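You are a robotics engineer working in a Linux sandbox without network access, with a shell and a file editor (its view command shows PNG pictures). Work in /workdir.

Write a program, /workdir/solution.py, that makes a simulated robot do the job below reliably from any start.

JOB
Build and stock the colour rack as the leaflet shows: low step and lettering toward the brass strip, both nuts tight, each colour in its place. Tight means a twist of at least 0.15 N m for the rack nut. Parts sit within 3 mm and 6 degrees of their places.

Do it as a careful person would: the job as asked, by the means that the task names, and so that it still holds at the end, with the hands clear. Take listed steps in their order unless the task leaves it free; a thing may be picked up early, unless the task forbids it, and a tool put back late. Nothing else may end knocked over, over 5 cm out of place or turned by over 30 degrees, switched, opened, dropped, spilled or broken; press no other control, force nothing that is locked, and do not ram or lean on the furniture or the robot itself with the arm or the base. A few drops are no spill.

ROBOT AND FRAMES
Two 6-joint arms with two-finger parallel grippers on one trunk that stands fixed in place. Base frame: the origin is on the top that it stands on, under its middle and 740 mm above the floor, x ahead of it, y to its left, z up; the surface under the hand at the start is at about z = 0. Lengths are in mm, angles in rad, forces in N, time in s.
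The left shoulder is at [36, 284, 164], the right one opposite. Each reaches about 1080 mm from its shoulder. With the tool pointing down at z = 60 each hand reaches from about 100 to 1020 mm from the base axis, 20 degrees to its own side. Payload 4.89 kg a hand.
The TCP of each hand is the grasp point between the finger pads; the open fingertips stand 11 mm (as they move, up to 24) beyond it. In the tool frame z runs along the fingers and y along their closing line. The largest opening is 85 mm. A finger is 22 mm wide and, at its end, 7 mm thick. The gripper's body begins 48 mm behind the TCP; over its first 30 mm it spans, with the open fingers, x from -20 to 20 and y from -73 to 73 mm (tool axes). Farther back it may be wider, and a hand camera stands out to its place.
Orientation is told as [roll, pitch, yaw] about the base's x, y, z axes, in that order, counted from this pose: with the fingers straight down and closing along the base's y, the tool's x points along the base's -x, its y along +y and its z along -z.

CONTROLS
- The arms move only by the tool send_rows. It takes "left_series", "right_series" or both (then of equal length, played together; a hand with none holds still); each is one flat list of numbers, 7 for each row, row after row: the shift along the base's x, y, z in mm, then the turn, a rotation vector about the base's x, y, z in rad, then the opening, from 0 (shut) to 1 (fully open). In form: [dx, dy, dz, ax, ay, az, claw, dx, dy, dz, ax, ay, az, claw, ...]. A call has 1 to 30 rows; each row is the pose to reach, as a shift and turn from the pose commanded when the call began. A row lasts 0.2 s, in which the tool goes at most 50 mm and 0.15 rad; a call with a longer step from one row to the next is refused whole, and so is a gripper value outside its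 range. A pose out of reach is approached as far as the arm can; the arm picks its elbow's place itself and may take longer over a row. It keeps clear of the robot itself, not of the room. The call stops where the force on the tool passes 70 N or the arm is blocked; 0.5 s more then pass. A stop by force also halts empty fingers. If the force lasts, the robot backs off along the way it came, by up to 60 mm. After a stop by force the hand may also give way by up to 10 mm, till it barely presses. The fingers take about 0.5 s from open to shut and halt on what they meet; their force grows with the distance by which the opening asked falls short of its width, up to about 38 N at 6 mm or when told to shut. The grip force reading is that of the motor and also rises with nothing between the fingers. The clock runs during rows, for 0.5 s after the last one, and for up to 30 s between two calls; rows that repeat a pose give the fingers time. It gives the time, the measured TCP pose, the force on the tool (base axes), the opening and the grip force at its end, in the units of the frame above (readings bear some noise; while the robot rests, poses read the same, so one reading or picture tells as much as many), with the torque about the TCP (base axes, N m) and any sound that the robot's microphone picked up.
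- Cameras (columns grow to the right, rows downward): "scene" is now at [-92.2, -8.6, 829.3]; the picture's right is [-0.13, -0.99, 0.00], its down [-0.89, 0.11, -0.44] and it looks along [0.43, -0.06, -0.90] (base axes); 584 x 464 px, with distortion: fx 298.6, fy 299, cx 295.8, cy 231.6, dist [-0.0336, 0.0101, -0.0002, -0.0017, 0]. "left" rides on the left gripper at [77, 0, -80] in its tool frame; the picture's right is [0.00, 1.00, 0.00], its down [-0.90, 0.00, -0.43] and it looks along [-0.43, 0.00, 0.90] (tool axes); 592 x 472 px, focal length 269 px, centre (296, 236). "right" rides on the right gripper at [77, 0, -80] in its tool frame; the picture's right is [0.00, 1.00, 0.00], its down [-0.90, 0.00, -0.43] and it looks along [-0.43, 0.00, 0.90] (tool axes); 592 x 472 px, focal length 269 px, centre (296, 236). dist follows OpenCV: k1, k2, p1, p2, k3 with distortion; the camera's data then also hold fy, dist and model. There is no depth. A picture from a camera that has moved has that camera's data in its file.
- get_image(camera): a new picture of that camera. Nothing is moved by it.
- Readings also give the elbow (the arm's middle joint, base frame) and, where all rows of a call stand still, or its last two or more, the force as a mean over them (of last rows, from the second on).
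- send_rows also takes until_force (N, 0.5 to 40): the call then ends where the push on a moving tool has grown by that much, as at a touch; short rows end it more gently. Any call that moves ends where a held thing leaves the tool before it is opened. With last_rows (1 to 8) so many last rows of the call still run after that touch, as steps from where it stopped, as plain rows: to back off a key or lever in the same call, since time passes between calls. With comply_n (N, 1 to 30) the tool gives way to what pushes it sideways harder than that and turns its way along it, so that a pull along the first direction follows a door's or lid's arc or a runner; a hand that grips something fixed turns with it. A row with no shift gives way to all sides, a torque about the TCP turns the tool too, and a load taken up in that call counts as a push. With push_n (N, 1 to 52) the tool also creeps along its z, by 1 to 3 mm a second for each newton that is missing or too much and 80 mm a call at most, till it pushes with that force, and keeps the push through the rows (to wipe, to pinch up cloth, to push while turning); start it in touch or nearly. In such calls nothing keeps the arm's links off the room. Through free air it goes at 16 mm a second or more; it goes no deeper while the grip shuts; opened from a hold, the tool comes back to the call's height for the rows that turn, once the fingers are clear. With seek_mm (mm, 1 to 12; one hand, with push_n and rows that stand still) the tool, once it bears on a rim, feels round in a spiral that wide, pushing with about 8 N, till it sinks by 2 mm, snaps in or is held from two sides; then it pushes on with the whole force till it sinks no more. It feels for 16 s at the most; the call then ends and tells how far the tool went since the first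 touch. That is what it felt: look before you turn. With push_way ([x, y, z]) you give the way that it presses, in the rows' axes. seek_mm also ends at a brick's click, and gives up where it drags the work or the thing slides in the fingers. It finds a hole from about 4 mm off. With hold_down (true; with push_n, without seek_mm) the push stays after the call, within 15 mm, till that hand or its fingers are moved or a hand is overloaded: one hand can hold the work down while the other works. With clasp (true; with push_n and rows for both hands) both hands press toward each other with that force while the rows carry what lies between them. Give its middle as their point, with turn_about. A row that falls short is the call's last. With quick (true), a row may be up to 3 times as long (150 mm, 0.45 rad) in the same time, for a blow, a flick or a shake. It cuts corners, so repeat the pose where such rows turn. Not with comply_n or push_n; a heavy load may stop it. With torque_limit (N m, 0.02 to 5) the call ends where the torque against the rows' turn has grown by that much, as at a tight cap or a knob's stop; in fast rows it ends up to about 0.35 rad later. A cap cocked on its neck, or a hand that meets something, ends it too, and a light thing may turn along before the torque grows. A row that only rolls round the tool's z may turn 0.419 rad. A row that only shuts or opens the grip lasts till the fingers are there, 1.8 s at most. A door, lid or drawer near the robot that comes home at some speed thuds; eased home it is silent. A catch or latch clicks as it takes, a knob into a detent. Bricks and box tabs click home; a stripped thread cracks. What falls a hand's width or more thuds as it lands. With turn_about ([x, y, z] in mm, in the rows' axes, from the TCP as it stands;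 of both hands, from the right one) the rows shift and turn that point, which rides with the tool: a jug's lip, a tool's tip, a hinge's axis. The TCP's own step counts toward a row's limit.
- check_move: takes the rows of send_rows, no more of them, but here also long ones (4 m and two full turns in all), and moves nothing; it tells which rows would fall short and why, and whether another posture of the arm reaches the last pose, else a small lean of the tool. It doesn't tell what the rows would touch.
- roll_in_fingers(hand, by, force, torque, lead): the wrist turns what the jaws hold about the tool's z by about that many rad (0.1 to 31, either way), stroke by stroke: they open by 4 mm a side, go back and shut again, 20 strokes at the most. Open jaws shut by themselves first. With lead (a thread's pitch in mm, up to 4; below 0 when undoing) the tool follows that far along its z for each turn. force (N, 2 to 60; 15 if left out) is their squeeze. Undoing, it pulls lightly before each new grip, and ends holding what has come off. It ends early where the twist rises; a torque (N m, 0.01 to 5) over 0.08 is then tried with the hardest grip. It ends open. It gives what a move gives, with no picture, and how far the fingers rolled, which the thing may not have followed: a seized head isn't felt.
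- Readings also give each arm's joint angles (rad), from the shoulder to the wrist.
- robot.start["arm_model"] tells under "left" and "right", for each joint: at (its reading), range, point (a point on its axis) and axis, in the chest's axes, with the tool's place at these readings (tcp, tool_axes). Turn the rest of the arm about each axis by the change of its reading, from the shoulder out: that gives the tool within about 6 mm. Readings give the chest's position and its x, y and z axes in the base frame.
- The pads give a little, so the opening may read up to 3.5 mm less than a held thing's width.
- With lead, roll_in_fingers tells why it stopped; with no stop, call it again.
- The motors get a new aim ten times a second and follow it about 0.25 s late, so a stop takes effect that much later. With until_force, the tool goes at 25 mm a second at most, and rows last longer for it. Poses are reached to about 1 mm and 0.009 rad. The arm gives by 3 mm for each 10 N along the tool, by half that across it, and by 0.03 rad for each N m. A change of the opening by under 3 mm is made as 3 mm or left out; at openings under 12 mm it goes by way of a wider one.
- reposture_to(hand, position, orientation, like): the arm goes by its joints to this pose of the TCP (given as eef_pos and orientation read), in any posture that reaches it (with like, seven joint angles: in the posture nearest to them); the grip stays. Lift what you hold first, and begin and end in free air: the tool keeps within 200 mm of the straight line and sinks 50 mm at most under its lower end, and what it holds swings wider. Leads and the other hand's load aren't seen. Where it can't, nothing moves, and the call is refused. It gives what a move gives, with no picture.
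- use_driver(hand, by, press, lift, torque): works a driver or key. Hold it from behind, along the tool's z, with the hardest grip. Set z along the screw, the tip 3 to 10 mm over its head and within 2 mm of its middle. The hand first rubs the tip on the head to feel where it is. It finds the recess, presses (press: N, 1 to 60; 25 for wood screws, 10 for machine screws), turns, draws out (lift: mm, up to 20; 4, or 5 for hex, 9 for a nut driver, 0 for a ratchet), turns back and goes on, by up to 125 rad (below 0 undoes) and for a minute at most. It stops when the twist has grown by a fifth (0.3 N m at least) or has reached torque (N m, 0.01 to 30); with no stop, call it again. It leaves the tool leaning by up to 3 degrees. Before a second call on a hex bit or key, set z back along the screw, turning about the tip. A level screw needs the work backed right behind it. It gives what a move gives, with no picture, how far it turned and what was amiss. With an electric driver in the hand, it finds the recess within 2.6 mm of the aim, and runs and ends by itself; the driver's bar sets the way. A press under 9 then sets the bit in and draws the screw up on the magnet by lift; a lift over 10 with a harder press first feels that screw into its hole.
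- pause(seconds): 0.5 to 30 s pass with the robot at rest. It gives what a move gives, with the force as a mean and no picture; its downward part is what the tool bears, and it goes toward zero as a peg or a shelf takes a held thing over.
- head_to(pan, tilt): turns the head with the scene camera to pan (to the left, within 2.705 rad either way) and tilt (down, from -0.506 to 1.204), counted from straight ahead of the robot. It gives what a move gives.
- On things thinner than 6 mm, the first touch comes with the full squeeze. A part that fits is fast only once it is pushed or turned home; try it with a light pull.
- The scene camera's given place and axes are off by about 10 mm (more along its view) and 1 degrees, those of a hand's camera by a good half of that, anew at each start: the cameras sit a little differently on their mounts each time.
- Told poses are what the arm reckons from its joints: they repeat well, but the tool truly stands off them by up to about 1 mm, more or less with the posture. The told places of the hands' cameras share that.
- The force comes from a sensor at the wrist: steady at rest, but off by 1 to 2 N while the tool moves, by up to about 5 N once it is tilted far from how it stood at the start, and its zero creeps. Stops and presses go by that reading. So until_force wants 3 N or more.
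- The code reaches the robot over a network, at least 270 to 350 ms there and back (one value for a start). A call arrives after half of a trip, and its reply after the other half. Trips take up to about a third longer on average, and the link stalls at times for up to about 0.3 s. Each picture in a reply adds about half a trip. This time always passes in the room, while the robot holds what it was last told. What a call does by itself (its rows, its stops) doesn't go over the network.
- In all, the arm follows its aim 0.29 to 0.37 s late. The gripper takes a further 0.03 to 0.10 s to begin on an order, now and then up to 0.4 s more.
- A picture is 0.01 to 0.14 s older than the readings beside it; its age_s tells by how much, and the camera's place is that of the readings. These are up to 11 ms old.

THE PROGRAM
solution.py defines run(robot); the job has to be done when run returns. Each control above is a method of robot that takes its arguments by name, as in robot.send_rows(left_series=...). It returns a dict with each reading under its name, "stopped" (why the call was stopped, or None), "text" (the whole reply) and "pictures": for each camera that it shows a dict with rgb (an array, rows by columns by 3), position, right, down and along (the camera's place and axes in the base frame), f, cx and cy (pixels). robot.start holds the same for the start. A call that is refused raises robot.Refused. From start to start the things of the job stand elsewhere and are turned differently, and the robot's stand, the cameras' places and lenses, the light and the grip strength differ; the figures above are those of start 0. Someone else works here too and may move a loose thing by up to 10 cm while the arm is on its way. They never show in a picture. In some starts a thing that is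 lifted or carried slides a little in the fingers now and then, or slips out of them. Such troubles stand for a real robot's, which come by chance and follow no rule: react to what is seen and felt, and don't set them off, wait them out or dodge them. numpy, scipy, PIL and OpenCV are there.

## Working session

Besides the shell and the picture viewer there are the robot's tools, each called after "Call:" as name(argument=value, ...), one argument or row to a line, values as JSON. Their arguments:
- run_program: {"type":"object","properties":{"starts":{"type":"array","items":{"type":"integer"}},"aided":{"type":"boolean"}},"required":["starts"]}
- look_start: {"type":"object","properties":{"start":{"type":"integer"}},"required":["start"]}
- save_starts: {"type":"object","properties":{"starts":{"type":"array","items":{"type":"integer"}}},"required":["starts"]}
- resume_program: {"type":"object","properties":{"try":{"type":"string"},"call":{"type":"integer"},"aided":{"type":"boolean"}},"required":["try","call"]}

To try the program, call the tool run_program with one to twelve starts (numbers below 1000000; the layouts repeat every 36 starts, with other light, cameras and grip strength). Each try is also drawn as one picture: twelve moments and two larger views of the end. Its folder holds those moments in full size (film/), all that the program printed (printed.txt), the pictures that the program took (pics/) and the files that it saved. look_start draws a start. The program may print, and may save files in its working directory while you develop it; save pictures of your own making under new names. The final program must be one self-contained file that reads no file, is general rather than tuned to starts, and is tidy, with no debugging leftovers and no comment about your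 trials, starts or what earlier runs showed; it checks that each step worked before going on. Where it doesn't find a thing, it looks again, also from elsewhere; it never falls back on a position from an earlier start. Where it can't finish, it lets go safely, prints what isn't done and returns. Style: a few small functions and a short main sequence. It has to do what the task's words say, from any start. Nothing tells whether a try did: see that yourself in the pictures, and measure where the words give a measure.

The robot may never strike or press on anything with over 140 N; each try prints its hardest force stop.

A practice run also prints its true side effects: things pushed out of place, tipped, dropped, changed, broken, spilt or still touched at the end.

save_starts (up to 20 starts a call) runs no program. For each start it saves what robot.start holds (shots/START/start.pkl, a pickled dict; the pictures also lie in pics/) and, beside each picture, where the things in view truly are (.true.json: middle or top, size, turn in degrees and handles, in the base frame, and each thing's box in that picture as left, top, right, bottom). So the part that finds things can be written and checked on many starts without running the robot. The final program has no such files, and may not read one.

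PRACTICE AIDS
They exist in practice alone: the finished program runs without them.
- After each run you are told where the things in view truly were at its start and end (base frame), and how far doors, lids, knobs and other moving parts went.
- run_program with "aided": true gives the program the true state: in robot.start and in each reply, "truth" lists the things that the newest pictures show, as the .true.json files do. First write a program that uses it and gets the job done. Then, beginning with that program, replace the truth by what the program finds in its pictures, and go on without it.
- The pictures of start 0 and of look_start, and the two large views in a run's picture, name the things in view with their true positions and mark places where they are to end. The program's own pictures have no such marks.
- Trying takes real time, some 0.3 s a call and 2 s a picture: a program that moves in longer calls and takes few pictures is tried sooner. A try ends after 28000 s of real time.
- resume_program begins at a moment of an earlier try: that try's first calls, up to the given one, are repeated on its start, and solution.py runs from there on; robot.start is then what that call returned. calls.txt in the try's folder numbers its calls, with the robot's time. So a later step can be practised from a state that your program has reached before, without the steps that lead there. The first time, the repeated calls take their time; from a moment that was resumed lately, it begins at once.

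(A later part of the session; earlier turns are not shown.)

```bash
cd /workdir; ls runs/011_start3 | head -100; cat runs/011_start3/log.txt | cut -c1-260
```

```text
calls.txt
f0079_fit_loose_side.jpg
f0081_fit_loose_side.jpg
f0092_fit_rack_plinth.jpg
f0092_measure_side.jpg
f0097_fit_rack_plinth.jpg
f0097_measure_side.jpg
f0109_fit_rack_plinth.jpg
f0109_inspect_side.jpg
f0113_fit_loose_side.jpg
f0115_fit_loose_side.jpg
f0126_fit_rack_plinth.jpg
f0126_measure_side.jpg
f0140_fit_rack_plinth.jpg
f0140_inspect_side.jpg
f0148_fit_loose_shelf.jpg
film
film.png
log.txt
pics
printed.txt
solution.py
state00.pkl
state01.pkl
state02.pkl
[2 7s]    send_rows {} z 317.7 F [0.1, 0.0, 0.1] open 85.1  {"left joints allow a turn about the tool's z of": [2.618, -3.316]} 
[3 13s]    send_rows {} z 318.3 F [0.4, 0.7, 0.7] open 85.1  {"left joints allow a turn about the tool's z of": [2.094, -3.84]} 
[5 17s]    send_rows {} z 344.8 F [-0.4, -1.1, 0.0] open 85.1  {"right joints allow a turn about the tool's z of": [2.443, -3.491]} 
[8 23s]    send_rows {} z 255.2 F [-0.5, -0.2, 0.2] open 85.1  {"right joints allow a turn about the tool's z of": [1.047, -4.887]} 
[11 28s]    send_rows {} z 191.2 F [-0.9, 0.0, 0.4] open 85.1  {"right joints allow a turn about the tool's z of": [2.618, -3.316]} 
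[14 31s]    send_rows {} z 190.9 F [0.5, -0.3, -1.3] open 85.1  {"right joints allow a turn about the tool's z of": [2.269, -3.665]} 
[17 35s]    send_rows {} z 191.6 F [-0.7, -0.1, 0.1] open 85.1  {"right joints allow a turn about the tool's z of": [2.443, -3.491]} 
[20 39s]    send_rows {} z 254.5 F [-0.3, -0.3, 0.1] open 85.1  {"right joints allow a turn about the tool's z of": [3.84, -2.269]} 
[23 45s]    send_rows {} z 222.1 F [0.5, -0.2, -0.8] open 85.1  {"right joints allow a turn about the tool's z of": [2.443, -3.491]} 
[26 48s]    send_rows {} z 221.4 F [0.4, 0.0, -0.9] open 85.1  {"right joints allow a turn about the tool's z of": [2.269, -3.665]} 
[29 52s]    send_rows {} z 221.9 F [-0.4, 0.2, -1.3] open 85.1  {"right joints allow a turn about the tool's z of": [2.618, -3.316]} 
[32 58s]    send_rows {} z 331.7 F [-0.5, -0.4, 0.9] open 85.1  {"right joints allow a turn about the tool's z of": [4.189, -1.92]} 
[35 62s]    send_rows {} z 343.9 F [-0.3, 0.0, -0.2] open 85.1  {"right joints allow a turn about the tool's z of": [3.665, -2.269]} 
[38 67s]    send_rows {} z 341.8 F [-0.9, -0.2, -0.6] open 85.1  {"right joints allow a turn about the tool's z of": [3.142, -2.793]} 
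[41 71s]    send_rows {} z 338.4 F [-0.2, -0.1, 0.8] open 85.1  {"right joints allow a turn about the tool's z of": [3.665, -2.269]} 
[44 77s]    send_rows {} z 317.4 F [0.2, -0.4, 0.5] open 85.1  {"right joints allow a turn about the tool's z of": [3.84, -2.094]} 
[46 85s]    send_rows {} z 344.3 F [-0.3, 0.1, 0.0] open 85.1  {"left joints allow a turn about the tool's z of": [2.967, -3.142]} 
[47 91s]    send_rows {} z 344.7 F [-0.5, 0.0, -0.7] open 85.1  {"left joints allow a turn about the tool's z of": [3.84, -2.269]} 
[50 98s]    send_rows {} z 255.4 F [1.0, 0.7, -0.5] open 85.1  {"left joints allow a turn about the tool's z of": [5.061, -0.873]} 
[53 102s]    send_rows {} z 191.9 F [1.1, -0.1, 0.2] open 85.1  {"left joints allow a turn about the tool's z of": [3.665, -2.443]} 
[56 106s]    send_rows {} z 190.0 F [2.3, 0.5, 0.1] open 85.1  {"left joints allow a turn about the tool's z of": [3.84, -2.094]} 
[59 109s]    send_rows {} z 192.5 F [0.5, 0.6, -0.2] open 85.1  {"left joints allow a turn about the tool's z of": [3.665, -2.269]} 
[62 114s]    send_rows {} z 254.9 F [1.1, -0.6, -0.4] open 85.1  {"left joints allow a turn about the tool's z of": [2.443, -3.491]} 
[65 120s]    send_rows {} z 332.5 F [0.4, -0.8, 0.8] open 85.1  {"left joints allow a turn about the tool's z of": [1.92, -4.189]} 
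[68 124s]    send_rows {} z 344.3 F [1.1, -0.3, -0.8] open 85.1  {"left joints allow a turn about the tool's z of": [2.269, -3.665]} 
[71 129s]    send_rows {} z 342.1 F [0.3, -0.2, 0.4] open 85.1  {"left joints allow a turn about the tool's z of": [2.793, -3.142]} 
[74 132s]    send_rows {} z 338.6 F [0.4, -0.1, 0.0] open 85.1  {"left joints allow a turn about the tool's z of": [2.269, -3.665]} 
[75 132s] survey plinth(377,-111) side(346,73) side(344,125) shelf(363,-458) shelf(328,-390) shelf(313,-310) nut(466,124) nut(392,277) back(559,-403) red(328,347) orange(147,108) green(373,205) blue(463,173) black(252,203) beige(115,178) purple(117,265) yellow
[75 132s] ==== part 0 side
[78 151s]    send_rows {} z 221.8 F [1.1, 0.7, -0.7] open 22.3  {"left joints allow a turn about the tool's z of": [3.665, -2.443]} 
[78 151s]  plan left hand [368.89  74.06  80.7    0.     0.     0.05] turn 0.00
[79 151s]    fit fit_loose side left agree 0.81 [ 0.52 -0.93  0.  ] [ 0.  0. -2.]
[80 153s]    send_rows {} z 151.8 F [-0.2, 0.3, -0.5] open 22.3  {"left joints allow a turn about the tool's z of": [3.665, -2.443]} 
[81 153s]    fit fit_loose side left agree 0.75 [0.22 0.12 0.  ] [0. 0. 2.]
[82 155s]    send_rows {} z 145.8 F [0.9, 1.0, 0.4] open 22.3  {"left joints allow a turn about the tool's z of": [3.665, -2.443]} 
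[83 159s]    send_rows {'until_force': 6} z 80.1 F [0.6, 0.0, -0.1] open 22.3  {"left joints allow a turn about the tool's z of": [3.665, -2.443]} 
[84 161s]    send_rows {} z 80.4 F [0.6, 0.3, 0.2] open 6.0  {"left joints allow a turn about the tool's z of": [3.665, -2.443]} 
[85 163s]    send_rows {} z 108.3 F [0.3, -0.2, -1.4] open 6.0  {"left joints allow a turn about the tool's z of": [3.665, -2.443]} 
[85 163s]  picked, opening 6.0 F [0.3, -0.2, -1.4]
[87 165s]    send_rows {} z 122.5 F [0.2, 0.3, -1.7] open 6.0  {"left joints allow a turn about the tool's z of": [3.491, -2.443]} 
[89 172s]    send_rows {} z 309.6 F [-1.7, 0.0, 0.2] open 85.1  {"right joints allow a turn about the tool's z of": [4.363, -1.571]} 
[90 175s]    send_rows {} z 259.8 F [-1.6, 0.7, 0.7] open 85.1  {"right joints allow a turn about the tool's z of": [4.363, -1.571]} 
[92 175s]    fit fit_rack plinth right agree 0.98 [ 0.14 -0.01  0.1 ] [-0. -0. -1.]
[92 175s]    fit measure side right agree 0.59 [-1.29  0.02  1.08] [-0.  1.  0.]
[92 175s]    fit fit_rack plinth left agree 0.95 [ 0.36 -0.19  0.17] [-0. -0.  2.]
[93 178s]    send_rows {} z 94.8 F [0.7, 0.1, -0.8] open 6.0  {"left joints allow a turn about the tool's z of": [3.491, -2.443]} 
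[94 181s]    send_rows {'until_force': 4} z 82.2 F [0.8, 0.1, 0.8] open 6.0 stopped in row 11 (left hand): the force on the tool changed by as much as was asked; the commanded pose now lies on the row's lin {"left joints allow a turn about the tool's z of": [3
[94 181s]  lower: short 2.6 F [0.8, 0.1, 0.8]
[95 183s]    send_rows {} z 122.1 F [0.6, 0.2, -1.2] open 6.0  {"left joints allow a turn about the tool's z of": [3.491, -2.443]} 
[97 183s]    fit fit_rack plinth right agree 0.98 [-0.23  0.15  0.17] [-0. -0. -1.]
[97 183s]    fit measure side right agree 0.59 [ 0.31  0.15 -0.38] [-0. -1.  0.]
[97 183s]    fit fit_rack plinth left agree 1.00 [0.18 0.3  0.87] [-0. -0. -1.]
[98 185s]    send_rows {} z 95.5 F [1.0, 0.2, -1.3] open 6.0  {"left joints allow a turn about the tool's z of": [3.491, -2.443]} 
[99 189s]    send_rows {'until_force': 4} z 82.3 F [0.6, -0.4, -0.2] open 6.0 stopped in row 12 (left hand): the force on the tool changed by as much as was asked; the commanded pose now lies on the row's lin {"left joints allow a turn about the tool's z of": 
[99 189s]  lower: short 2.2 F [0.6, -0.4, -0.2]
[100 190s]    send_rows {} z 82.2 F [0.3, 0.4, 4.0] open 6.0  {"left joints allow a turn about the tool's z of": [3.491, -2.443]} 
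[101 192s]    send_rows {} z 82.2 F [0.6, -0.2, -1.1] open 14.7  {"left joints allow a turn about the tool's z of": [3.491, -2.443]} 
[102 194s]    send_rows {} z 161.4 F [0.3, 0.5, -0.4] open 14.7  {"left joints allow a turn about the tool's z of": [3.491, -2.443]} 
[105 202s]    send_rows {} z 308.1 F [1.0, 0.0, -0.7] open 85.1  {"right joints allow a turn about the tool's z of": [4.014, -1.92]} 
[106 205s]    send_rows {} z 317.7 F [0.6, -0.5, -0.4] open 85.1  {"right joints allow a turn about the tool's z of": [3.84, -2.094]} 
[108 208s]    send_rows {} z 267.1 F [1.8, 0.2, -0.8] open 85.1  {"left joints allow a turn about the tool's z of": [3.84, -2.094]} 
[109 208s]    fit fit_rack plinth left agree 1.00 [-0.87 -0.23 -0.63] [ 0.  0. -2.]
[109 208s]    fit inspect side left agree 0.85 [0.5  0.96 1.06] [1. 3. 2.]
[109 208s]    fit inspect side left agree 0.86 [0.54 0.3  0.  ] [ 0.  0. -2.]
[109 208s]  seated [ 1.04  1.26  0.   -0.    0.   -0.03]
[109 208s] ==== part 1 side
[112 213s]    send_rows {} z 221.6 F [0.2, -0.4, -0.3] open 23.2  {"left joints allow a turn about the tool's z of": [3.491, -2.443]} 
[112 213s]  plan left hand [366.77 126.5   80.7    0.     0.     0.04] turn 0.00
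[113 213s]    fit fit_loose side left agree 0.62 [-0.86 -1.57  0.  ] [0. 0. 8.]
[114 215s]    send_rows {} z 151.7 F [0.6, 0.3, -0.1] open 23.2  {"left joints allow a turn about the tool's z of": [3.491, -2.443]} 
[115 215s]    fit fit_loose side left agree 0.77 [-0.23 -0.21  0.  ] [ 0.  0. -3.]
[116 217s]    send_rows {} z 144.9 F [0.2, -0.4, -0.2] open 23.2  {"left joints allow a turn about the tool's z of": [3.491, -2.443]} 
[117 221s]    send_rows {'until_force': 6} z 80.1 F [0.8, -0.4, -0.5] open 23.2  {"left joints allow a turn about the tool's z of": [3.491, -2.443]} 
[118 222s]    send_rows {} z 80.3 F [0.5, -0.1, 0.2] open 6.0  {"left joints allow a turn about the tool's z of": [3.491, -2.443]} 
[119 224s]    send_rows {} z 108.7 F [0.4, -0.4, -1.7] open 6.0  {"left joints allow a turn about the tool's z of": [3.491, -2.443]} 
[119 224s]  picked, opening 6.0 F [0.4, -0.4, -1.7]
[121 230s]    send_rows {} z 121.4 F [0.6, 0.8, -0.5] open 6.0  {"left joints allow a turn about the tool's z of": [3.84, -2.094]} 
[123 237s]    send_rows {} z 258.9 F [-1.4, 0.8, 1.2] open 85.1  {"right joints allow a turn about the tool's z of": [5.411, -0.524]} 
[124 238s]    send_rows {} z 258.7 F [-1.9, 0.9, 1.2] open 85.1  {"right joints allow a turn about the tool's z of": [5.411, -0.524]} 
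[126 238s]    fit fit_rack plinth right agree 0.62 [ 0.97 -1.77  2.03] [ 0.  1. -2.]
[126 238s]    fit measure side right agree 0.78 [ 0.64 -0.53  1.28] [-0.  2. -0.]
[126 238s]    fit fit_rack plinth left agree 0.88 [-0.35  2.51 -0.3 ] [-0. -0.  6.]
[127 241s]    send_rows {} z 123.8 F [0.7, 0.7, -0.7] open 6.0  {"left joints allow a turn about the tool's z of": [3.84, -2.094]} 
[128 242s]    send_rows {} z 123.4 F [0.4, 0.4, -0.4] open 6.0  {"left joints allow a turn about the tool's z of": [3.84, -2.094]} 
[129 244s]    send_rows {} z 97.0 F [0.4, 0.1, -0.4] open 6.0  {"left joints allow a turn about the tool's z of": [3.84, -2.094]} 
[130 247s]    send_rows {'until_force': 4} z 81.8 F [0.2, 1.3, 2.9] open 6.0  {"left joints allow a turn about the tool's z of": [3.84, -2.094]} 
[130 247s]  lower: short 0.3 F [0.2, 1.3, 2.9]
[131 249s]    send_rows {} z 81.8 F [-0.7, 2.2, 7.0] open 6.0  {"left joints allow a turn about the tool's z of": [3.84, -2.094]} 
[132 251s]    send_rows {} z 81.8 F [0.9, 0.3, -1.1] open 14.7  {"left joints allow a turn about the tool's z of": [3.84, -2.094]} 
[133 253s]    send_rows {} z 158.4 F [0.6, -0.4, -0.2] open 14.7  {"left joints allow a turn about the tool's z of": [3.84, -2.094]} 
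[136 261s]    send_rows {} z 317.4 F [0.1, -0.3, -0.1] open 85.1  {"right joints allow a turn about the tool's z of": [3.84, -2.094]} 
[137 262s]    send_rows {} z 317.5 F [0.2, -0.6, -0.2] open 85.1  {"right joints allow a turn about the tool's z of": [3.84, -2.094]} 
[139 265s]    send_rows {} z 265.9 F [1.6, -0.4, -0.5] open 85.1  {"left joints allow a turn about the tool's z of": [3.84, -2.094]} 
[140 265s]    fit fit_rack plinth left agree 0.92 [-0.39 -0.65 -0.69] [ 0.  0. -4.]
[140 265s]    fit inspect side left agree 0.85 [ 0.7  -0.44  1.83] [1. 1. 2.]
[140 265s]    fit inspect side left agree 0.86 [-0.04  0.03  0.  ] [ 0.  0. -0.]
[140 265s]    fit inspect side left agree 0.86 [ 0.82 -0.85  0.  ] [0. 0. 3.]
[140 265s]  seated [ 1.52 -1.29  0.    0.    0.    0.45]
[140 265s] ==== part 2 shelf
[142 274s]    send_rows {} z 315.6 F [1.2, 0.1, -1.3] open 85.1  {"left joints allow a turn about the tool's z of": [2.967, -2.967]} 
[143 280s]    send_rows {} z 317.9 F [0.9, 0.3, -0.4] open 85.1  {"left joints allow a turn about the tool's z of": [2.094, -3.84]} 
[146 288s]    send_rows {} z 156.4 F [0.2, -0.3, -0.2] open 61.2  {"right joints allow a turn about the tool's z of": [3.84, -2.269]} 
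[147 290s]    send_rows {} z 115.2 F [-0.1, 0.5, 0.0] open 61.2  {"right joints allow a turn about the tool's z of": [3.84, -2.269]} 
[147 290s]  plan right hand [ 359.85 -458.95   26.11    0.     -0.25    0.06] turn 0.00
[148 290s]    fit fit_loose shelf right agree 0.92 [-0.34 -0.45  0.  ] [0. 0. 1.]
[149 292s]    send_rows {} z 58.7 F [0.2, -0.2, 0.0] open 61.2  {'right hand out of reach, approached as far as the arm can': "row 2 (row 2: the arm would meet the robot's body; short by 13.0 mm and 0.0 rad)", "right joints allow a turn about the tool's z of":
[149 292s] !! pick the right hand did not arrive: out of reach
```

```bash
cd /workdir; wc src/*.py; cat src/10_geometry.py src/20_parts.py
```

```text
  115   496  3732 src/10_geometry.py
  187  1402  9798 src/20_parts.py
  219  1333 11082 src/30_vision.py
  128   795  6705 src/40_world.py
  135   780  6578 src/50_arm.py
  349  1896 16631 src/60_job.py
 1133  6702 54526 total
"""Builds the colour rack and stocks it as its leaflet shows.

Lengths are in mm and angles in rad. A pose is a 4 x 4 matrix in the base frame. A hand's frame sits at its TCP,
with y along the closing line and z up while the fingers point down. The rack's frame sits under the middle of the
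plinth, with x from the brass strip toward the back board.
"""
import colorsys
from dataclasses import dataclass, field
from itertools import product
from typing import Callable, Sequence

import cv2
import numpy as np
from scipy.optimize import least_squares, linear_sum_assignment
from scipy.spatial.transform import Rotation


class Trouble(Exception):
    """A step did not work."""


# ---------------------------------------------------------------- geometry

X, Y, Z, ROLL, PITCH, YAW = range(6)


def frame(x=0., y=0., z=0., roll=0., pitch=0., yaw=0.):
    pose = np.eye(4)
    pose[:3, :3] = Rotation.from_euler('xyz', [roll, pitch, yaw]).as_matrix()
    pose[:3, 3] = x, y, z
    return pose


def coords(pose):
    return np.r_[pose[:3, 3], Rotation.from_matrix(pose[:3, :3]).as_euler('xyz')]


def inv(pose):
    return np.linalg.inv(pose)


def apply(pose, points):
    return np.asarray(points, float) @ pose[:3, :3].T + pose[:3, 3]


def raised(pose, height):
    return frame(z=height) @ pose


def wrap(angle):
    return (angle + np.pi) % (2 * np.pi) - np.pi


def unit(vectors):
    return vectors / np.maximum(np.linalg.norm(vectors, axis=-1, keepdims=True), 1e-9)


def gap(a, b):
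    """Level distance between two poses."""
    return float(np.linalg.norm(a[:2, 3] - b[:2, 3]))


def ring(radius, z, count=24, x=0., y=0.):
    angles = np.linspace(0, 2 * np.pi, count, endpoint=False)
    return np.column_stack([x + radius * np.cos(angles), y + radius * np.sin(angles), np.full(count, z)])


def corners(box):
    return np.array(list(product(*box)), float)


def skin(boxes, pitch=5.):
    """Points spread over the faces of boxes, each given as its ranges in x, y and z."""
    points = []
    for box in boxes:
        axes = [np.linspace(low, high, int(abs(high - low) / pitch) + 2) for low, high in box]
        grid = np.stack(np.meshgrid(*axes), -1).reshape(-1, 3)
        points.append(grid[((grid == [a[0] for a in axes]) | (grid == [a[-1] for a in axes])).any(1)])
    return np.vstack(points)

def clearance(boxes, pose, points):
    """The least distance of points from boxes that stand at a pose."""
    local = apply(inv(pose), points)
    ranges = np.array(boxes, float)
    local = local[((local > ranges[:, :, 0].min(0) - 40) & (local < ranges[:, :, 1].max(0) + 40)).all(1)]
    outside = np.maximum(np.maximum(ranges[:, None, :, 0] - local, local - ranges[:, None, :, 1]), 0)
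    return float(np.sqrt((outside ** 2).sum(2).min(initial=40 ** 2)))


def hidden_by(box, eye, points, margin=1.):
    """Which points a box hides from an eye."""
    ends = (np.array(box).T + [[-margin], [margin]] - eye)[:, None] / (points - eye + 1e-9)
    enter, leave = ends.min(0).max(1), ends.max(0).min(1)
    return (enter < np.minimum(leave, 1)) & (leave > 0)


def line(start, goal, stride=42.):
    """Poses along a straight line."""
    turn = Rotation.from_matrix(start[:3, :3].T @ goal[:3, :3]).as_rotvec()
    shift = goal[:3, 3] - start[:3, 3]
    count = int(max(np.linalg.norm(shift) / stride, np.linalg.norm(turn) / .13)) + 1
    poses = [frame(*shift * k / count) @ start for k in range(1, count + 1)]
    for k, pose in enumerate(poses, 1):
        pose[:3, :3] = start[:3, :3] @ Rotation.from_rotvec(turn * k / count).as_matrix()
    return poses


def level(pose, z=0.):
    return frame(*pose[:2, 3], z, yaw=heading(pose))


def heading(pose):
    return float(np.arctan2(pose[1, 0], pose[0, 0]))


# ---------------------------------------------------------------- shapes
# A shape gives, for an eye in its frame, groups of edge samples: a colour, the points, the way along the edge and
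# the way out of the coloured area.

def edge(colour, start, end, out, pitch=5.):
    start, end = np.array(start, float), np.array(end, float)
    count = max(3, int(np.linalg.norm(end - start) / pitch))
    points = np.linspace(start, end, count + 2)[1:-1]
    return colour, points, np.tile(unit(end - start), (count, 1)), np.tile(out, (count, 1))


def rectangle(colour, xs, ys, z, pitch=6.):
    return ([edge(colour, (xs[0], y, z), (xs[1], y, z), (0, way, 0), pitch) for y, way in zip(ys, (-1, 1))]
            + [edge(colour, (x, ys[0], z), (x, ys[1], z), (way, 0, 0), pitch) for x, way in zip(xs, (-1, 1))])


def circle(colour, radius, z, x=0., count=24):
    out = ring(1, 0, count)
    return colour, ring(radius, z, count, x), np.cross((0, 0, 1), out), out


def plate(colour, profile, half, eye):
    """The silhouette of an upright plate whose profile runs clockwise in x and z."""
    points = np.insert(np.array(profile, float), 1, 0, axis=1)
    outs = np.cross(unit(np.diff(points, axis=0)), (0, 1, 0))
    facing = ((eye - points[:-1]) * outs).sum(1) > 0
    groups = []
    for start, end, out, rim in zip(points, points[1:], outs, facing):
        for way in np.array([(0, -1, 0), (0, 1, 0)]):
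            face = eye @ way > half
            if face != rim:
                groups.append(edge(colour, start + half * way, end + half * way, out if face else way))
    for k in np.flatnonzero(facing[:-1] != facing[1:]):
        if np.cross(outs[k], outs[k + 1])[1] > 0:
            groups.append(edge(colour, points[k + 1] - (0, half, 0), points[k + 1] + (0, half, 0), outs[k] + outs[k + 1]))
    return groups


def drum(colour, radius, height, eye, lid=True):
    """The silhouette of an upright cylinder."""
    facing = ring(1, 0, 48) @ eye > radius
    rims = [(circle(colour, radius, 0, count=48), facing & (eye[2] > 0))]
    if lid or not facing.any():
        rims.append((circle(colour, radius, height, count=48), ~facing))
    groups = [(colour, *(values[shown] for values in rim[1:])) for rim, shown in rims if shown.any()]
    if facing.any():
        for way in (-1, 1):
            angle = np.arctan2(eye[1], eye[0]) + way * np.arccos(radius / np.hypot(*eye[:2]))
            out = np.array([np.cos(angle), np.sin(angle), 0])
            groups.append(edge(colour, radius * out, radius * out + (0, 0, height), out, 3.))
    return groups


def moved_edges(groups, pose):
    return [(colour, apply(pose, points), along @ pose[:3, :3].T, out @ pose[:3, :3].T)
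            for colour, points, along, out in groups]


def edge_probes(groups, offset=3., stride=2):
    """Pairs of points just inside and just outside edges."""
    return [(colour, (points - offset * out)[::stride], (points + offset * out)[::stride])
            for colour, points, _, out in groups]


def plate_probes(colour, spots, beyond):
    """Pairs of points in a plate and in the air, beside it and beyond its profile."""
    inner = np.insert(np.array(spots, float), 1, 0, axis=1)
    return [(colour, inner, inner + shift) for shift in ((0, 14, 8), (0, -14, 8))] + [
        (colour, inner, np.insert(np.array(beyond, float), 1, 0, axis=1))]


def drum_probes(colour, radius, height):
    """Pairs of points in a cylinder and in the air round and above it."""
    return [(colour, ring(radius - 5, z, 8), ring(radius + 6, z, 8)) for z in (4, height - 4)] + [
        (colour, ring(5, height - 4, 8), ring(9, height + 12, 8))]


# ---------------------------------------------------------------- the parts

COLOURS = {'red': (356, .72), 'orange': (20, .78), 'green': (124, .56), 'blue': (226, .65),
           'black': (0, 0), 'beige': (31, .35), 'purple': (273, .66), 'yellow': (50, .83),
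           'gold': (43, .72), 'pink': (333, .42), 'silver': (215, .09), 'teal': (180, .8),
           'brass': (42, .78), 'rose': (350, .38), 'plum': (303, .24)}
SIDE_Y, POCKETS = 114., (75., 25., -25., -75.)
STEPS = (-52.5, 36.), (-5.5, 64.), (41.5, 92.)
SIDE_PROFILE = [(-80, 18), (-80, 36), (-33, 36), (-33, 64), (14, 64), (14, 92), (61, 92), (61, 103), (68, 103),
                (68, 92), (73.2, 92), (73.2, 103), (80, 103), (80, 18)]
BOARD_PROFILE = [(-126, 0), (-126, 116), (-124.4, 122), (-120, 126.4), (-114, 128), (114, 128), (120, 126.4),
                 (124.4, 122), (126, 116), (126, 0)]


@dataclass(eq=False)
class Kind:
    """What is known of a kind of part. Its frame has z up and y along the line on which the fingers close."""
    name: str
    shape: Callable
    probes: list
    boxes: list
    turns: Sequence = (0.,)     # the yaws at which it may lie and look different
    rest: float = 0.            # the height of its frame before it is picked up
    grip: Sequence = (0., 0.)   # the x and z of the fingertips
    width: float = 0.           # between the pads
    entry: float = 5.           # how far above its place it first meets the rack

    def __post_init__(self):
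        self.round, self.top = len(self.turns) == 1, self.boxes[-1][2][1]
        self.points = skin(self.boxes) if not self.round else np.vstack(
            [ring(xs[1], z, 16) for xs, _, zs in self.boxes for z in np.linspace(*zs, 8)])


def plinth_edges(eye):
    slots = [group for y in (-SIDE_Y, SIDE_Y) for group in rectangle('dark', (-64.8, 56.8), (y - 3.8, y + 3.8), 18)]
    return slots + rectangle('brass', (-87, -79), (-90, 90), 18, 9.)


def pocket_edges(eye):
    return [circle('dark', 15.8, 11, x) for x in POCKETS]


def shelf_edges(eye):
    holes = [circle('dark', 3.3, 11, x, 8) for x in (-SIDE_Y, SIDE_Y)]
    return pocket_edges(eye) + holes + rectangle('light', (-126, 126), (-22, 22), 11, 12.)


def container(colour, name, height, tips):
    return Kind(f'{colour} {name}', lambda eye: drum(colour, 15, height, eye), drum_probes(colour, 15, height),
                [((-15, 15), (-15, 15), (0, height))], grip=(0, tips), width=30)


def bottle(colour):
    return Kind(f'{colour} bottle', lambda eye: drum(colour, 15, 24, eye, lid=False) + [circle(colour, 7, 68)],
                drum_probes(colour, 15, 28), [((-15, 15), (-15, 15), (0, 35)), ((-9, 9), (-9, 9), (35, 68))],
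                grip=(0, 42), width=17.5)


PLINTH = Kind('plinth', plinth_edges, edge_probes(plinth_edges(None)), [((-90, 90), (-135, 135), (0, 18))],
              np.arange(-.5, .5, .03))
SIDE = Kind('side', lambda eye: plate('rose', SIDE_PROFILE, 3, eye),
            plate_probes('rose', [(-74, 30), (-45, 30), (-27, 58), (2, 58), (20, 86), (48, 86), (75, 86), (75, 58)],
                         [(-88, 30), (-45, 44), (-41, 58), (2, 72), (6, 86), (48, 102), (88, 86), (88, 58)]),
            [((-80, -33), (-3, 3), (6, 45)), ((-33, 14), (-3, 3), (6, 73)), ((14, 80), (-3, 3), (6, 103)),
             ((35, 40), (-3, 3), (103, 117))], np.arange(-np.pi, np.pi, .06), grip=(22, 56), width=6, entry=12)
SHELF = Kind('shelf', shelf_edges, edge_probes(pocket_edges(None), 4.), [((-126, 126), (-22, 22), (0, 11))],
             np.arange(-np.pi / 2, np.pi / 2, .05), grip=(0, 1.8), width=44, entry=9)
BOARD = Kind('back board', lambda eye: plate('plum', BOARD_PROFILE, 2, eye),
             plate_probes('plum', [(x, z) for z in (40, 80) for x in (-119, 119)] + [(x, 121) for x in range(-100, 101, 40)],
                          [(x, z) for z in (40, 80) for x in (-135, 135)] + [(x, 138) for x in range(-100, 101, 40)]),
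             [((-126, 126), (-2, 2), (0, 128))], np.arange(-np.pi, 0, .04), rest=5, grip=(0, 94), width=4, entry=18)
NUT = Kind('nut', lambda eye: drum('brass', 11.4, 11, eye), drum_probes('brass', 11.4, 11),
           [((-11.5, 11.5), (-11.5, 11.5), (0, 11))], grip=(0, 1.8), width=23, entry=14)
ROWS = [{colour: container(colour, 'pot', 26, 9) for colour in ('gold', 'pink', 'silver', 'teal')},
        {colour: container(colour, 'jar', 42, 18) for colour in ('black', 'beige', 'purple', 'yellow')},
        {colour: bottle(colour) for colour in ('red', 'orange', 'green', 'blue')}]

# The discs of the leaflet's plan, by row and from left to right, in a frame on the table under the plan's middle.
DISCS = np.array([[(9. * row, 19.1 * column, 42.4 + 15.4 * row) for column in (1.5, .5, -.5, -1.5)]
                  for row in (-1, 0, 1)])
LEAN = frame(pitch=-np.pi / 3)
BACKDROP = [((-24 + 15 * k, 140), (-112, 314), (26 * k, 26 * k + 26)) for k in range(11)] + [
    ((183, 190), (-800, 800), (0, 600))]
MAST = [((-45, 48), (-45, 45), (0, 90)), ((-110, 88), (-35, 35), (80, 135)), ((-110, 25), (-25, 25), (135, 700))]


def plan_edges(eye):
    return [group for disc in DISCS.reshape(-1, 3) for group in moved_edges([circle('ink', 6, 0, count=10)],
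                                                                            frame(*disc) @ LEAN)]


def tip_depth(opening):
    """How far the fingertips stand beyond the TCP."""
    return np.sqrt(57.15 ** 2 - (opening / 2 - 5.4) ** 2) - 32.4


def hand_boxes(opening):
    """Pads, finger links, palm, camera and body of a hand."""
    pad, tip = opening / 2, -tip_depth(opening)
    finger = [((-11, 11), (pad, pad + 7.5), (tip, tip + 6)), ((-11, 11), (pad, pad + 13.5), (tip + 6, tip + 40)),
              ((-16, 16), (pad, pad + 33), (tip + 40, 50)), ((-20, 20), (0, max(67, pad + 33)), (50, 95))]
    mirrored = [(xs, (-ys[1], -ys[0]), zs) for xs, ys, zs in finger]
    return finger + mirrored + [((-99, 55), (-18, 18), (82, 125)), ((-48, 48), (-48, 48), (98, 300))]


def finger_edges(eye):
    return [group for y in (-43.1, 43.1) for group in (edge('dark', (-8, y, -11), (8, y, -11), (0, 0, -1), 2.),
                                                       edge('dark', (11.2, y, -7), (11.2, y, 24), (1, 0, 0), 3.))]
```

```bash
cd /workdir; cat src/30_vision.py src/40_world.py
```

```text
# ---------------------------------------------------------------- seeing

MOUNT = np.array([[0, .90345, .4287, -76.9], [1, 0, 0, 0], [0, .4287, -.90345, 80.1], [0, 0, 0, 1]])
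SHADES = {'dark': (-.3, -.5, -.2), 'light': (.3, .5, .2), 'ink': (-.1, -.5, -.4), 'black': (-.3, -.5, -.2), 'silver': (-1.7, .3, 2.2)}


def weights(colour):
    """The mix of red, green and blue that sets a colour off from grey."""
    if colour in SHADES:
        return np.float32(SHADES[colour])
    rgb = np.array(colorsys.hsv_to_rgb(COLOURS[colour][0] / 360, COLOURS[colour][1], 1))
    return np.float32(unit(rgb - rgb.mean()) * 1.5)


def likeness(rgb, colour):
    """How much each pixel looks like a colour, from 0 to 1."""
    hue, saturation, value = cv2.split(cv2.cvtColor(np.float32(rgb), cv2.COLOR_RGB2HSV))
    if colour == 'black':
        return np.clip((.55 - value) / .25, 0, 1) * (saturation < .3)
    wanted, strength = COLOURS[colour]
    off = ((hue - wanted + 180) % 360 - 180) / (9 + 2 / strength)
    return np.exp(-off ** 2) * np.interp(saturation / strength, (.3, .75, 1.4, 2.2), (0, 1, 1, 0)).astype(np.float32)


class View:
    """A picture from a hand's camera, with the camera's corrected pose."""

    def __init__(self, picture, arm):
        self.arm, self.opening = arm, arm.opening
        self.told = np.eye(4)
        axes = np.column_stack([picture[key] for key in ('right', 'down', 'along')])
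        self.told[:3, :3] = Rotation.from_matrix(axes).as_matrix()
        self.told[:3, 3] = picture['position']
        self.focal, self.centre = picture['f'], np.array([picture['cx'], picture['cy']]) - .5
        self.rgb = np.asarray(picture['rgb'], np.float32)
        self.hidden = np.zeros(self.rgb.shape[:2], np.uint8)
        pixels = self.rgb[:270:3, ::3].reshape(-1, 3)
        self.rgb /= np.median(pixels[np.ptp(pixels, axis=1) < .25 * pixels.max(1)], axis=0) + 1

    @property
    def hand(self):
        return self.arm.frame_error @ self.told @ inv(MOUNT)

    @property
    def camera(self):
        return self.arm.frame_error @ self.told @ self.arm.mount_error

    def project(self, points, camera=None):
        local = apply(inv(self.camera if camera is None else camera), points)
        return local[..., :2] / np.maximum(local[..., 2:], 1) * self.focal + self.centre

    def shows(self, points):
        return (sample(np.float32(self.hidden), self.project(points)[None]) == 0).all()

    def distance(self, points):
        return np.linalg.norm(points - self.camera[:3, 3])

    def hide(self, points):
        """Leave out the part of the picture that a convex body covers."""
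        hull = cv2.convexHull(np.clip(self.project(points), -3000, 3000).round().astype(np.int32))
        cv2.fillConvexPoly(self.hidden, hull, 1)
        cv2.polylines(self.hidden, [hull], True, 1, 3)

    def hide_hand(self):
        for box in hand_boxes(self.opening)[:-2]:
            self.hide(apply(self.hand, corners(box)))
        return self

    def cue(self, colour, strict=False):
        """One number for each pixel, higher on things of that colour; NaN where the picture is hidden."""
        if strict and colour in COLOURS:
            image = likeness(cv2.blur(self.rgb, (3, 3)), colour)
        else:
            image = self.rgb @ weights(colour) * (4 if strict else 1)
        image[self.hidden > 0] = np.nan
        return image


def sample(image, pixels):
    return cv2.remap(image, np.float32(pixels), None, cv2.INTER_LINEAR, borderValue=(np.nan,) * 4)


class Map:
    """What several views show on level planes round a pose."""

    def __init__(self, views, around, span, step=3.):
        self.views, self.around, self.step, self.rays = views, around, step, {}
        self.axes = [np.arange(-half, half + 1, step) for half in span]

    def layer(self, images, z):
        """The images as they fall on the plane at height z, the nearer views counting more."""
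        grid = np.stack(np.meshgrid(*self.axes, z, indexing='ij'), -1)[:, :, 0]
        total = count = 0
        for view, image in zip(self.views, images):
            to_camera = inv(view.camera) @ self.around
            x, y, depth = cv2.split(cv2.transform(np.float32(grid), to_camera[:3]))
            scale = np.float32(view.focal) / np.maximum(depth, 1)
            values = sample(image, cv2.merge([x * scale, y * scale]) + np.float32(view.centre))
            weight = np.isfinite(values) / (x * x + y * y + depth * depth)
            total, count = total + cv2.patchNaNs(values, 0) * weight, count + weight
        return np.float32(total / np.where(count > 1e-6, count, np.nan))

    def search(self, probes, turns=(0.,), count=1):
        """The poses at which a part's probes show best, each with a score of up to 1. A probe is a colour, points
        that should have it, and as many points nearby that should not."""
        margin = int(max(np.linalg.norm(outer[:, :2], axis=1).max() for _, _, outer in probes) / self.step) + 3
        rows, columns = map(len, self.axes)
        layers = {}
        for colour in {probe[0] for probe in probes}:
            images = [view.cue(colour, strict=True) for view in self.views]
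            for z in {z for probe in probes if probe[0] == colour for z in np.vstack(probe[1:])[:, 2].round()}:
                layers[colour, z] = np.pad(self.layer(images, z), margin, constant_values=np.nan)

        def window(colour, point):
            i, j = (point[:2] / self.step).round().astype(int) + margin
            return layers[colour, point[2].round()][i:i + rows, j:j + columns]

        best, best_turn = np.full((rows, columns), -1.), np.zeros((rows, columns))
        for turn in turns:
            score = sum(np.clip(cv2.patchNaNs(window(colour, a) - window(colour, b), 0), -1, 1)
                        for colour, *pairs in probes for a, b in zip(*apply(frame(yaw=turn), pairs)))
            score /= sum(len(probe[1]) for probe in probes)
            best_turn[score > best] = turn
            best = np.maximum(best, score)
        found = []
        for _ in range(count):
            i, j = np.unravel_index(best.argmax(), best.shape)
            x, y = self.axes[0][i], self.axes[1][j]
            found.append((self.around @ frame(x, y, yaw=best_turn[i, j]), best[i, j]))
            best[np.hypot(*np.meshgrid(self.axes[0] - x, self.axes[1] - y, indexing='ij')) < 28] = -1
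        return found


def match(view, shape, pose, reach):
    """For the shape's edge points in view: each point, the pixel at which an edge crosses its normal, that normal,
    and whether the edge is distinct."""
    offsets = np.arange(-reach - 1.5, reach + 1.6, .5)
    groups = shape(apply(inv(pose), view.camera[:3, 3]))
    images = {colour: view.cue(colour) for colour in {group[0] for group in groups}}
    parts = [[np.zeros((0, 3)), np.zeros((0, 2)), np.zeros((0, 2)), np.zeros(0, bool)]]
    for colour, points, along, out in groups:
        pixels = view.project(apply(pose, points))
        tangents = unit(view.project(apply(pose, points + along)) - pixels)
        normals = tangents[:, ::-1] * [1, -1]
        normals *= np.sign(((view.project(apply(pose, points + out)) - pixels) * normals).sum(1))[:, None]
        lines = pixels[:, None] + offsets[:, None] * normals[:, None]
        profile = np.mean([sample(images[colour], lines + k * tangents[:, None]) for k in (-1, 0, 1)], 0)
        shown = np.isfinite(profile).all(1)
        profile = np.nan_to_num(profile)
        fall = profile[:, :-4] + profile[:, 1:-3] - profile[:, 3:-1] - profile[:, 4:]
        peak = 1 + (fall * (1 - .3 * (offsets[2:-2] / reach) ** 2))[:, 1:-1].argmax(1)
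        before, best, after = [fall[np.arange(len(fall)), peak + k] for k in (-1, 0, 1)]
        fine = np.clip(.5 * (after - before) / np.maximum(2 * best - before - after, 1e-6), -1, 1)
        hits = pixels + (offsets[2:-2][peak] + .5 * fine)[:, None] * normals
        parts.append([values[shown] for values in (points, hits, normals, best > .07)])
    return [np.concatenate(column) for column in zip(*parts)]


def misfit(view, matched, pose, camera=None):
    points, hits, normals, distinct = matched
    return ((view.project(apply(pose, points), camera) - hits) * normals).sum(1) * distinct


def agreement(views, shape, pose):
    """The share of a shape's edges in view that the pictures show where the pose puts them."""
    matches = [match(view, shape, pose, 2) for view in views]
    agree = np.concatenate([(abs(misfit(view, matched, pose)) < 1) & matched[3]
                            for view, matched in zip(views, matches)])
    return agree.sum() / max(len(agree), 16)


def refine(views, shape, pose, slack=(5, 5, 0, 0, 0, .1), reaches=(6, 3, 2)):
    """Fit a shape's edges to pictures; slack is how far the pose may be off in each of its own six coordinates."""
    free = np.flatnonzero(slack)
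    scale, step = np.eye(6)[:, free] * np.array(slack)[free], np.zeros(len(free))

    def moved(values):
        return pose @ frame(*scale @ values)

    for reach in reaches:
        matches = [match(view, shape, moved(step), reach) for view in views]
        step = least_squares(lambda values: np.concatenate(
            [misfit(view, matched, moved(values)) for view, matched in zip(views, matches)] + [values]),
            step, loss='cauchy', f_scale=.2 * reach, max_nfev=15).x
    return moved(step)


def spot_plinth(view, around, span, turn):
    """The plinth's pose as one view shows it, with a camera that may sit well off its told place."""
    found = [Map([view], raised(around, z), span).search(PLINTH.probes, np.arange(-turn, turn, .03))[0]
             for z in range(-28, 29, 7)]
    return refine([view], plinth_edges, max(found, key=lambda item: item[1])[0], (5, 5, 5, .03, .03, .1))


def calibrate(arm, views, plinth):
    """Find how the camera truly sits on the hand from views of the plinth and the open fingers. Gives the
    plinth's pose."""
    sightings = [(view, plinth_edges, spot_plinth(view, plinth, (140, 170), .09)) for view in views]
    start, plinth = arm.mount_error, frame(*plinth[:2, 3], yaw=coords(plinth)[YAW])
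    scale, values = np.array([8, 8, 8, .012, .012, .012, 20, 20, 1, .1]), np.zeros(10)

    def unpack(values):
        full = values * scale
        return start @ frame(*full[:6]), plinth @ frame(*full[6:9], yaw=full[9])

    def errors(values):
        mount, pose = unpack(values)
        return np.concatenate([misfit(view, matched, pose if shape is plinth_edges else view.hand,
                                      arm.frame_error @ view.told @ mount)
                               for (view, shape, _), matched in zip(sightings, matches)] + [.5 * values])

    for loss, reach in ('soft_l1', 2), ('soft_l1', 5), ('cauchy', 2), ('cauchy', 2):
        matches = [match(*sighting, reach) for sighting in sightings]
        values = least_squares(errors, values, loss=loss, f_scale=.4).x
        arm.mount_error, pose = unpack(values)
        sightings = [(view, plinth_edges, pose) for view in views] + [(view, finger_edges, view.hand) for view in views]
    return pose


# ---------------------------------------------------------------- what stands where

TABLE, TABLE_SPAN = frame(300, -150), (350, 690)


@dataclass(eq=False)
class Part:
    kind: Kind
    place: np.ndarray = None    # its pose in the finished rack
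    supports: Sequence = ()     # the parts that it then rests on
    pose: np.ndarray = None     # where it was last seen
    installed: bool = False


class World:
    """The parts, in the leaflet's order, and the fixed things round them."""

    def __init__(self):
        self.plinth = Part(PLINTH, np.eye(4), installed=True)
        self.sides = [Part(SIDE, frame(4, y), [self.plinth]) for y in (SIDE_Y, -SIDE_Y)]
        self.shelves = [Part(SHELF, frame(x, 0, z, yaw=np.pi / 2), self.sides) for x, z in STEPS]
        self.nuts = [Part(NUT, frame(STEPS[2][0], side.place[1, 3], 103), [side]) for side in self.sides]
        self.board = Part(BOARD, frame(74.6, 0, 73, yaw=-np.pi / 2), self.sides)
        self.stock = []
        self.fixed = skin(MAST, 10.)

    @property
    def parts(self):
        return self.sides + self.shelves + self.nuts + [self.board] + self.stock

    @property
    def known(self):
        return [part for part in [self.plinth] + self.parts if part.pose is not None]

    @property
    def rack(self):
        return [part for part in self.known if part.installed]

    def obstacles(self, but=None):
        return np.vstack([self.fixed] + [apply(part.pose, part.kind.points) for part in self.known if part is not but])

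    def target(self, part):
        """The pose in which a part sits on its supports as they now stand."""
        nominal = self.plinth.pose @ part.place
        contacts = np.array([part.place[:3, 3]] * len(part.supports))
        if len(contacts) == 2:
            contacts[:, 1] = SIDE_Y, -SIDE_Y
        shifts = np.array([apply(inv(self.plinth.pose) @ support.pose @ inv(support.place), point) - point
                           for support, point in zip(part.supports, contacts)])
        turn = (shifts[-1, 0] - shifts[0, 0]) / (2 * SIDE_Y)
        return frame(*self.plinth.pose[:3, :2] @ shifts.mean(0)[:2]) @ nominal @ frame(yaw=turn)

    def shape(self, parts, about):
        """The edges of several parts in one frame, without those that other parts hide."""
        poses = {part: inv(about) @ part.pose for part in self.known if gap(part.pose, about) < 350}

        def edges(eye):
            groups = []
            for part in parts:
                own = moved_edges(part.kind.shape(apply(inv(poses[part]), eye)), poses[part])
                points = np.vstack([group[1] for group in own])
                hidden = np.zeros(len(points), bool)
                for other, pose in poses.items():
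                    for box in other.kind.boxes if other is not part else ():
                        hidden |= hidden_by(box, apply(inv(pose), eye), apply(inv(pose), points))
                shown = np.split(~hidden, np.cumsum([len(group[1]) for group in own]))
                groups += [(group[0], *(values[keep] for values in group[1:]))
                           for group, keep in zip(own, shown) if keep.any()]
            return groups
        return edges

    def fit(self, views, parts, slack, about=None, reaches=(6, 3, 2)):
        """Move parts as one until their edges match the pictures. Gives the share of edges that then agree."""
        about = parts[0].pose if about is None else about
        shape = self.shape(parts, about)
        fitted = refine(views, shape, about, slack, reaches)
        for part in parts:
            part.pose = fitted @ inv(about) @ part.pose
        return agreement(views, shape, fitted)

    def fit_rack(self, views):
        """Fit the rack as it stands so far. Gives the share of its edges that agree."""
        flatten = level(self.plinth.pose) @ inv(self.plinth.pose)
        for part in self.rack:
            part.pose = flatten @ part.pose
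        before = self.plinth.pose
        agree = self.fit(views, [part for part in self.rack if not part.kind.round], (3, 3, 1, .003, .003, .02))
        for part in self.rack:
            if part.kind.round:
                part.pose = self.plinth.pose @ inv(before) @ part.pose
        return agree

    def fit_loose(self, views, part, reaches=(6, 3, 2)):
        """Fit a part that stands on the table or in its stand."""
        slack = (5, 5, 0, .03 * (part.kind is BOARD), 0, .1 * (not part.kind.round))
        return self.fit(views, [part], slack, reaches=reaches)

    def find(self, views, part, around=TABLE, span=TABLE_SPAN, least=.12):
        """Search pictures for a loose part, anywhere but where the others are. Gives whether it was found."""
        kind, last, found = part.kind, part.pose, []
        others = [other for other in self.known if other is not part and other.kind is not PLINTH]
        for pose, score in Map(views, frame(*around[:2, 3], kind.rest), span, 4.).search(kind.probes, kind.turns, 8):
            middle = apply(pose, [(0, 0, kind.top / 2)])
            near = sorted((view for view in views if view.shows(middle)), key=lambda view: view.distance(middle))
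            if near and score > least and all(clearance(o.kind.boxes, o.pose, middle) > 9 for o in others):
                part.pose = pose
                found.append((score * self.fit_loose(near[:4], part, (5, 2)), part.pose))
        score, pose = max(found, key=lambda item: item[0], default=(0, None))
        part.pose = pose if score > least else last
        return score > least

    def read_leaflet(self, views):
        """Find the leaflet behind the plinth and read from its plan which colour goes where."""
        probes = [('ink', DISCS.reshape(-1, 3), DISCS.reshape(-1, 3) + (0, way * 9.55, 0)) for way in (-1, 1)]
        (leaflet, _), = Map(views, self.plinth.pose @ frame(160), (70, 150), 2.).search(probes, np.arange(-.3, .31, .1))
        leaflet = refine(views, plan_edges, leaflet, (3, 3, 0, 0, 0, .1), (4, 2))
        if agreement(views, plan_edges, leaflet) < .85:
            return False
        self.fixed = np.vstack([self.fixed, apply(leaflet, skin(BACKDROP, 14.))])
        for shelf, kinds, discs in reversed(list(zip(self.shelves, ROWS, DISCS))):
            spots = apply(leaflet, discs[:, None] + apply(LEAN, ring(4.2, 0, 12)))
            rgb = np.nanmedian(np.hstack([sample(view.rgb, view.project(spots)) for view in views]), 1)
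            fits = np.array([likeness(rgb[None], colour)[0] for colour in kinds])
            for kind, column in zip(kinds.values(), linear_sum_assignment(-fits)[1]):
                self.stock.append(Part(kind, shelf.place @ frame(POCKETS[column], 0, 6, yaw=-np.pi / 2), [shelf]))
        return True
```

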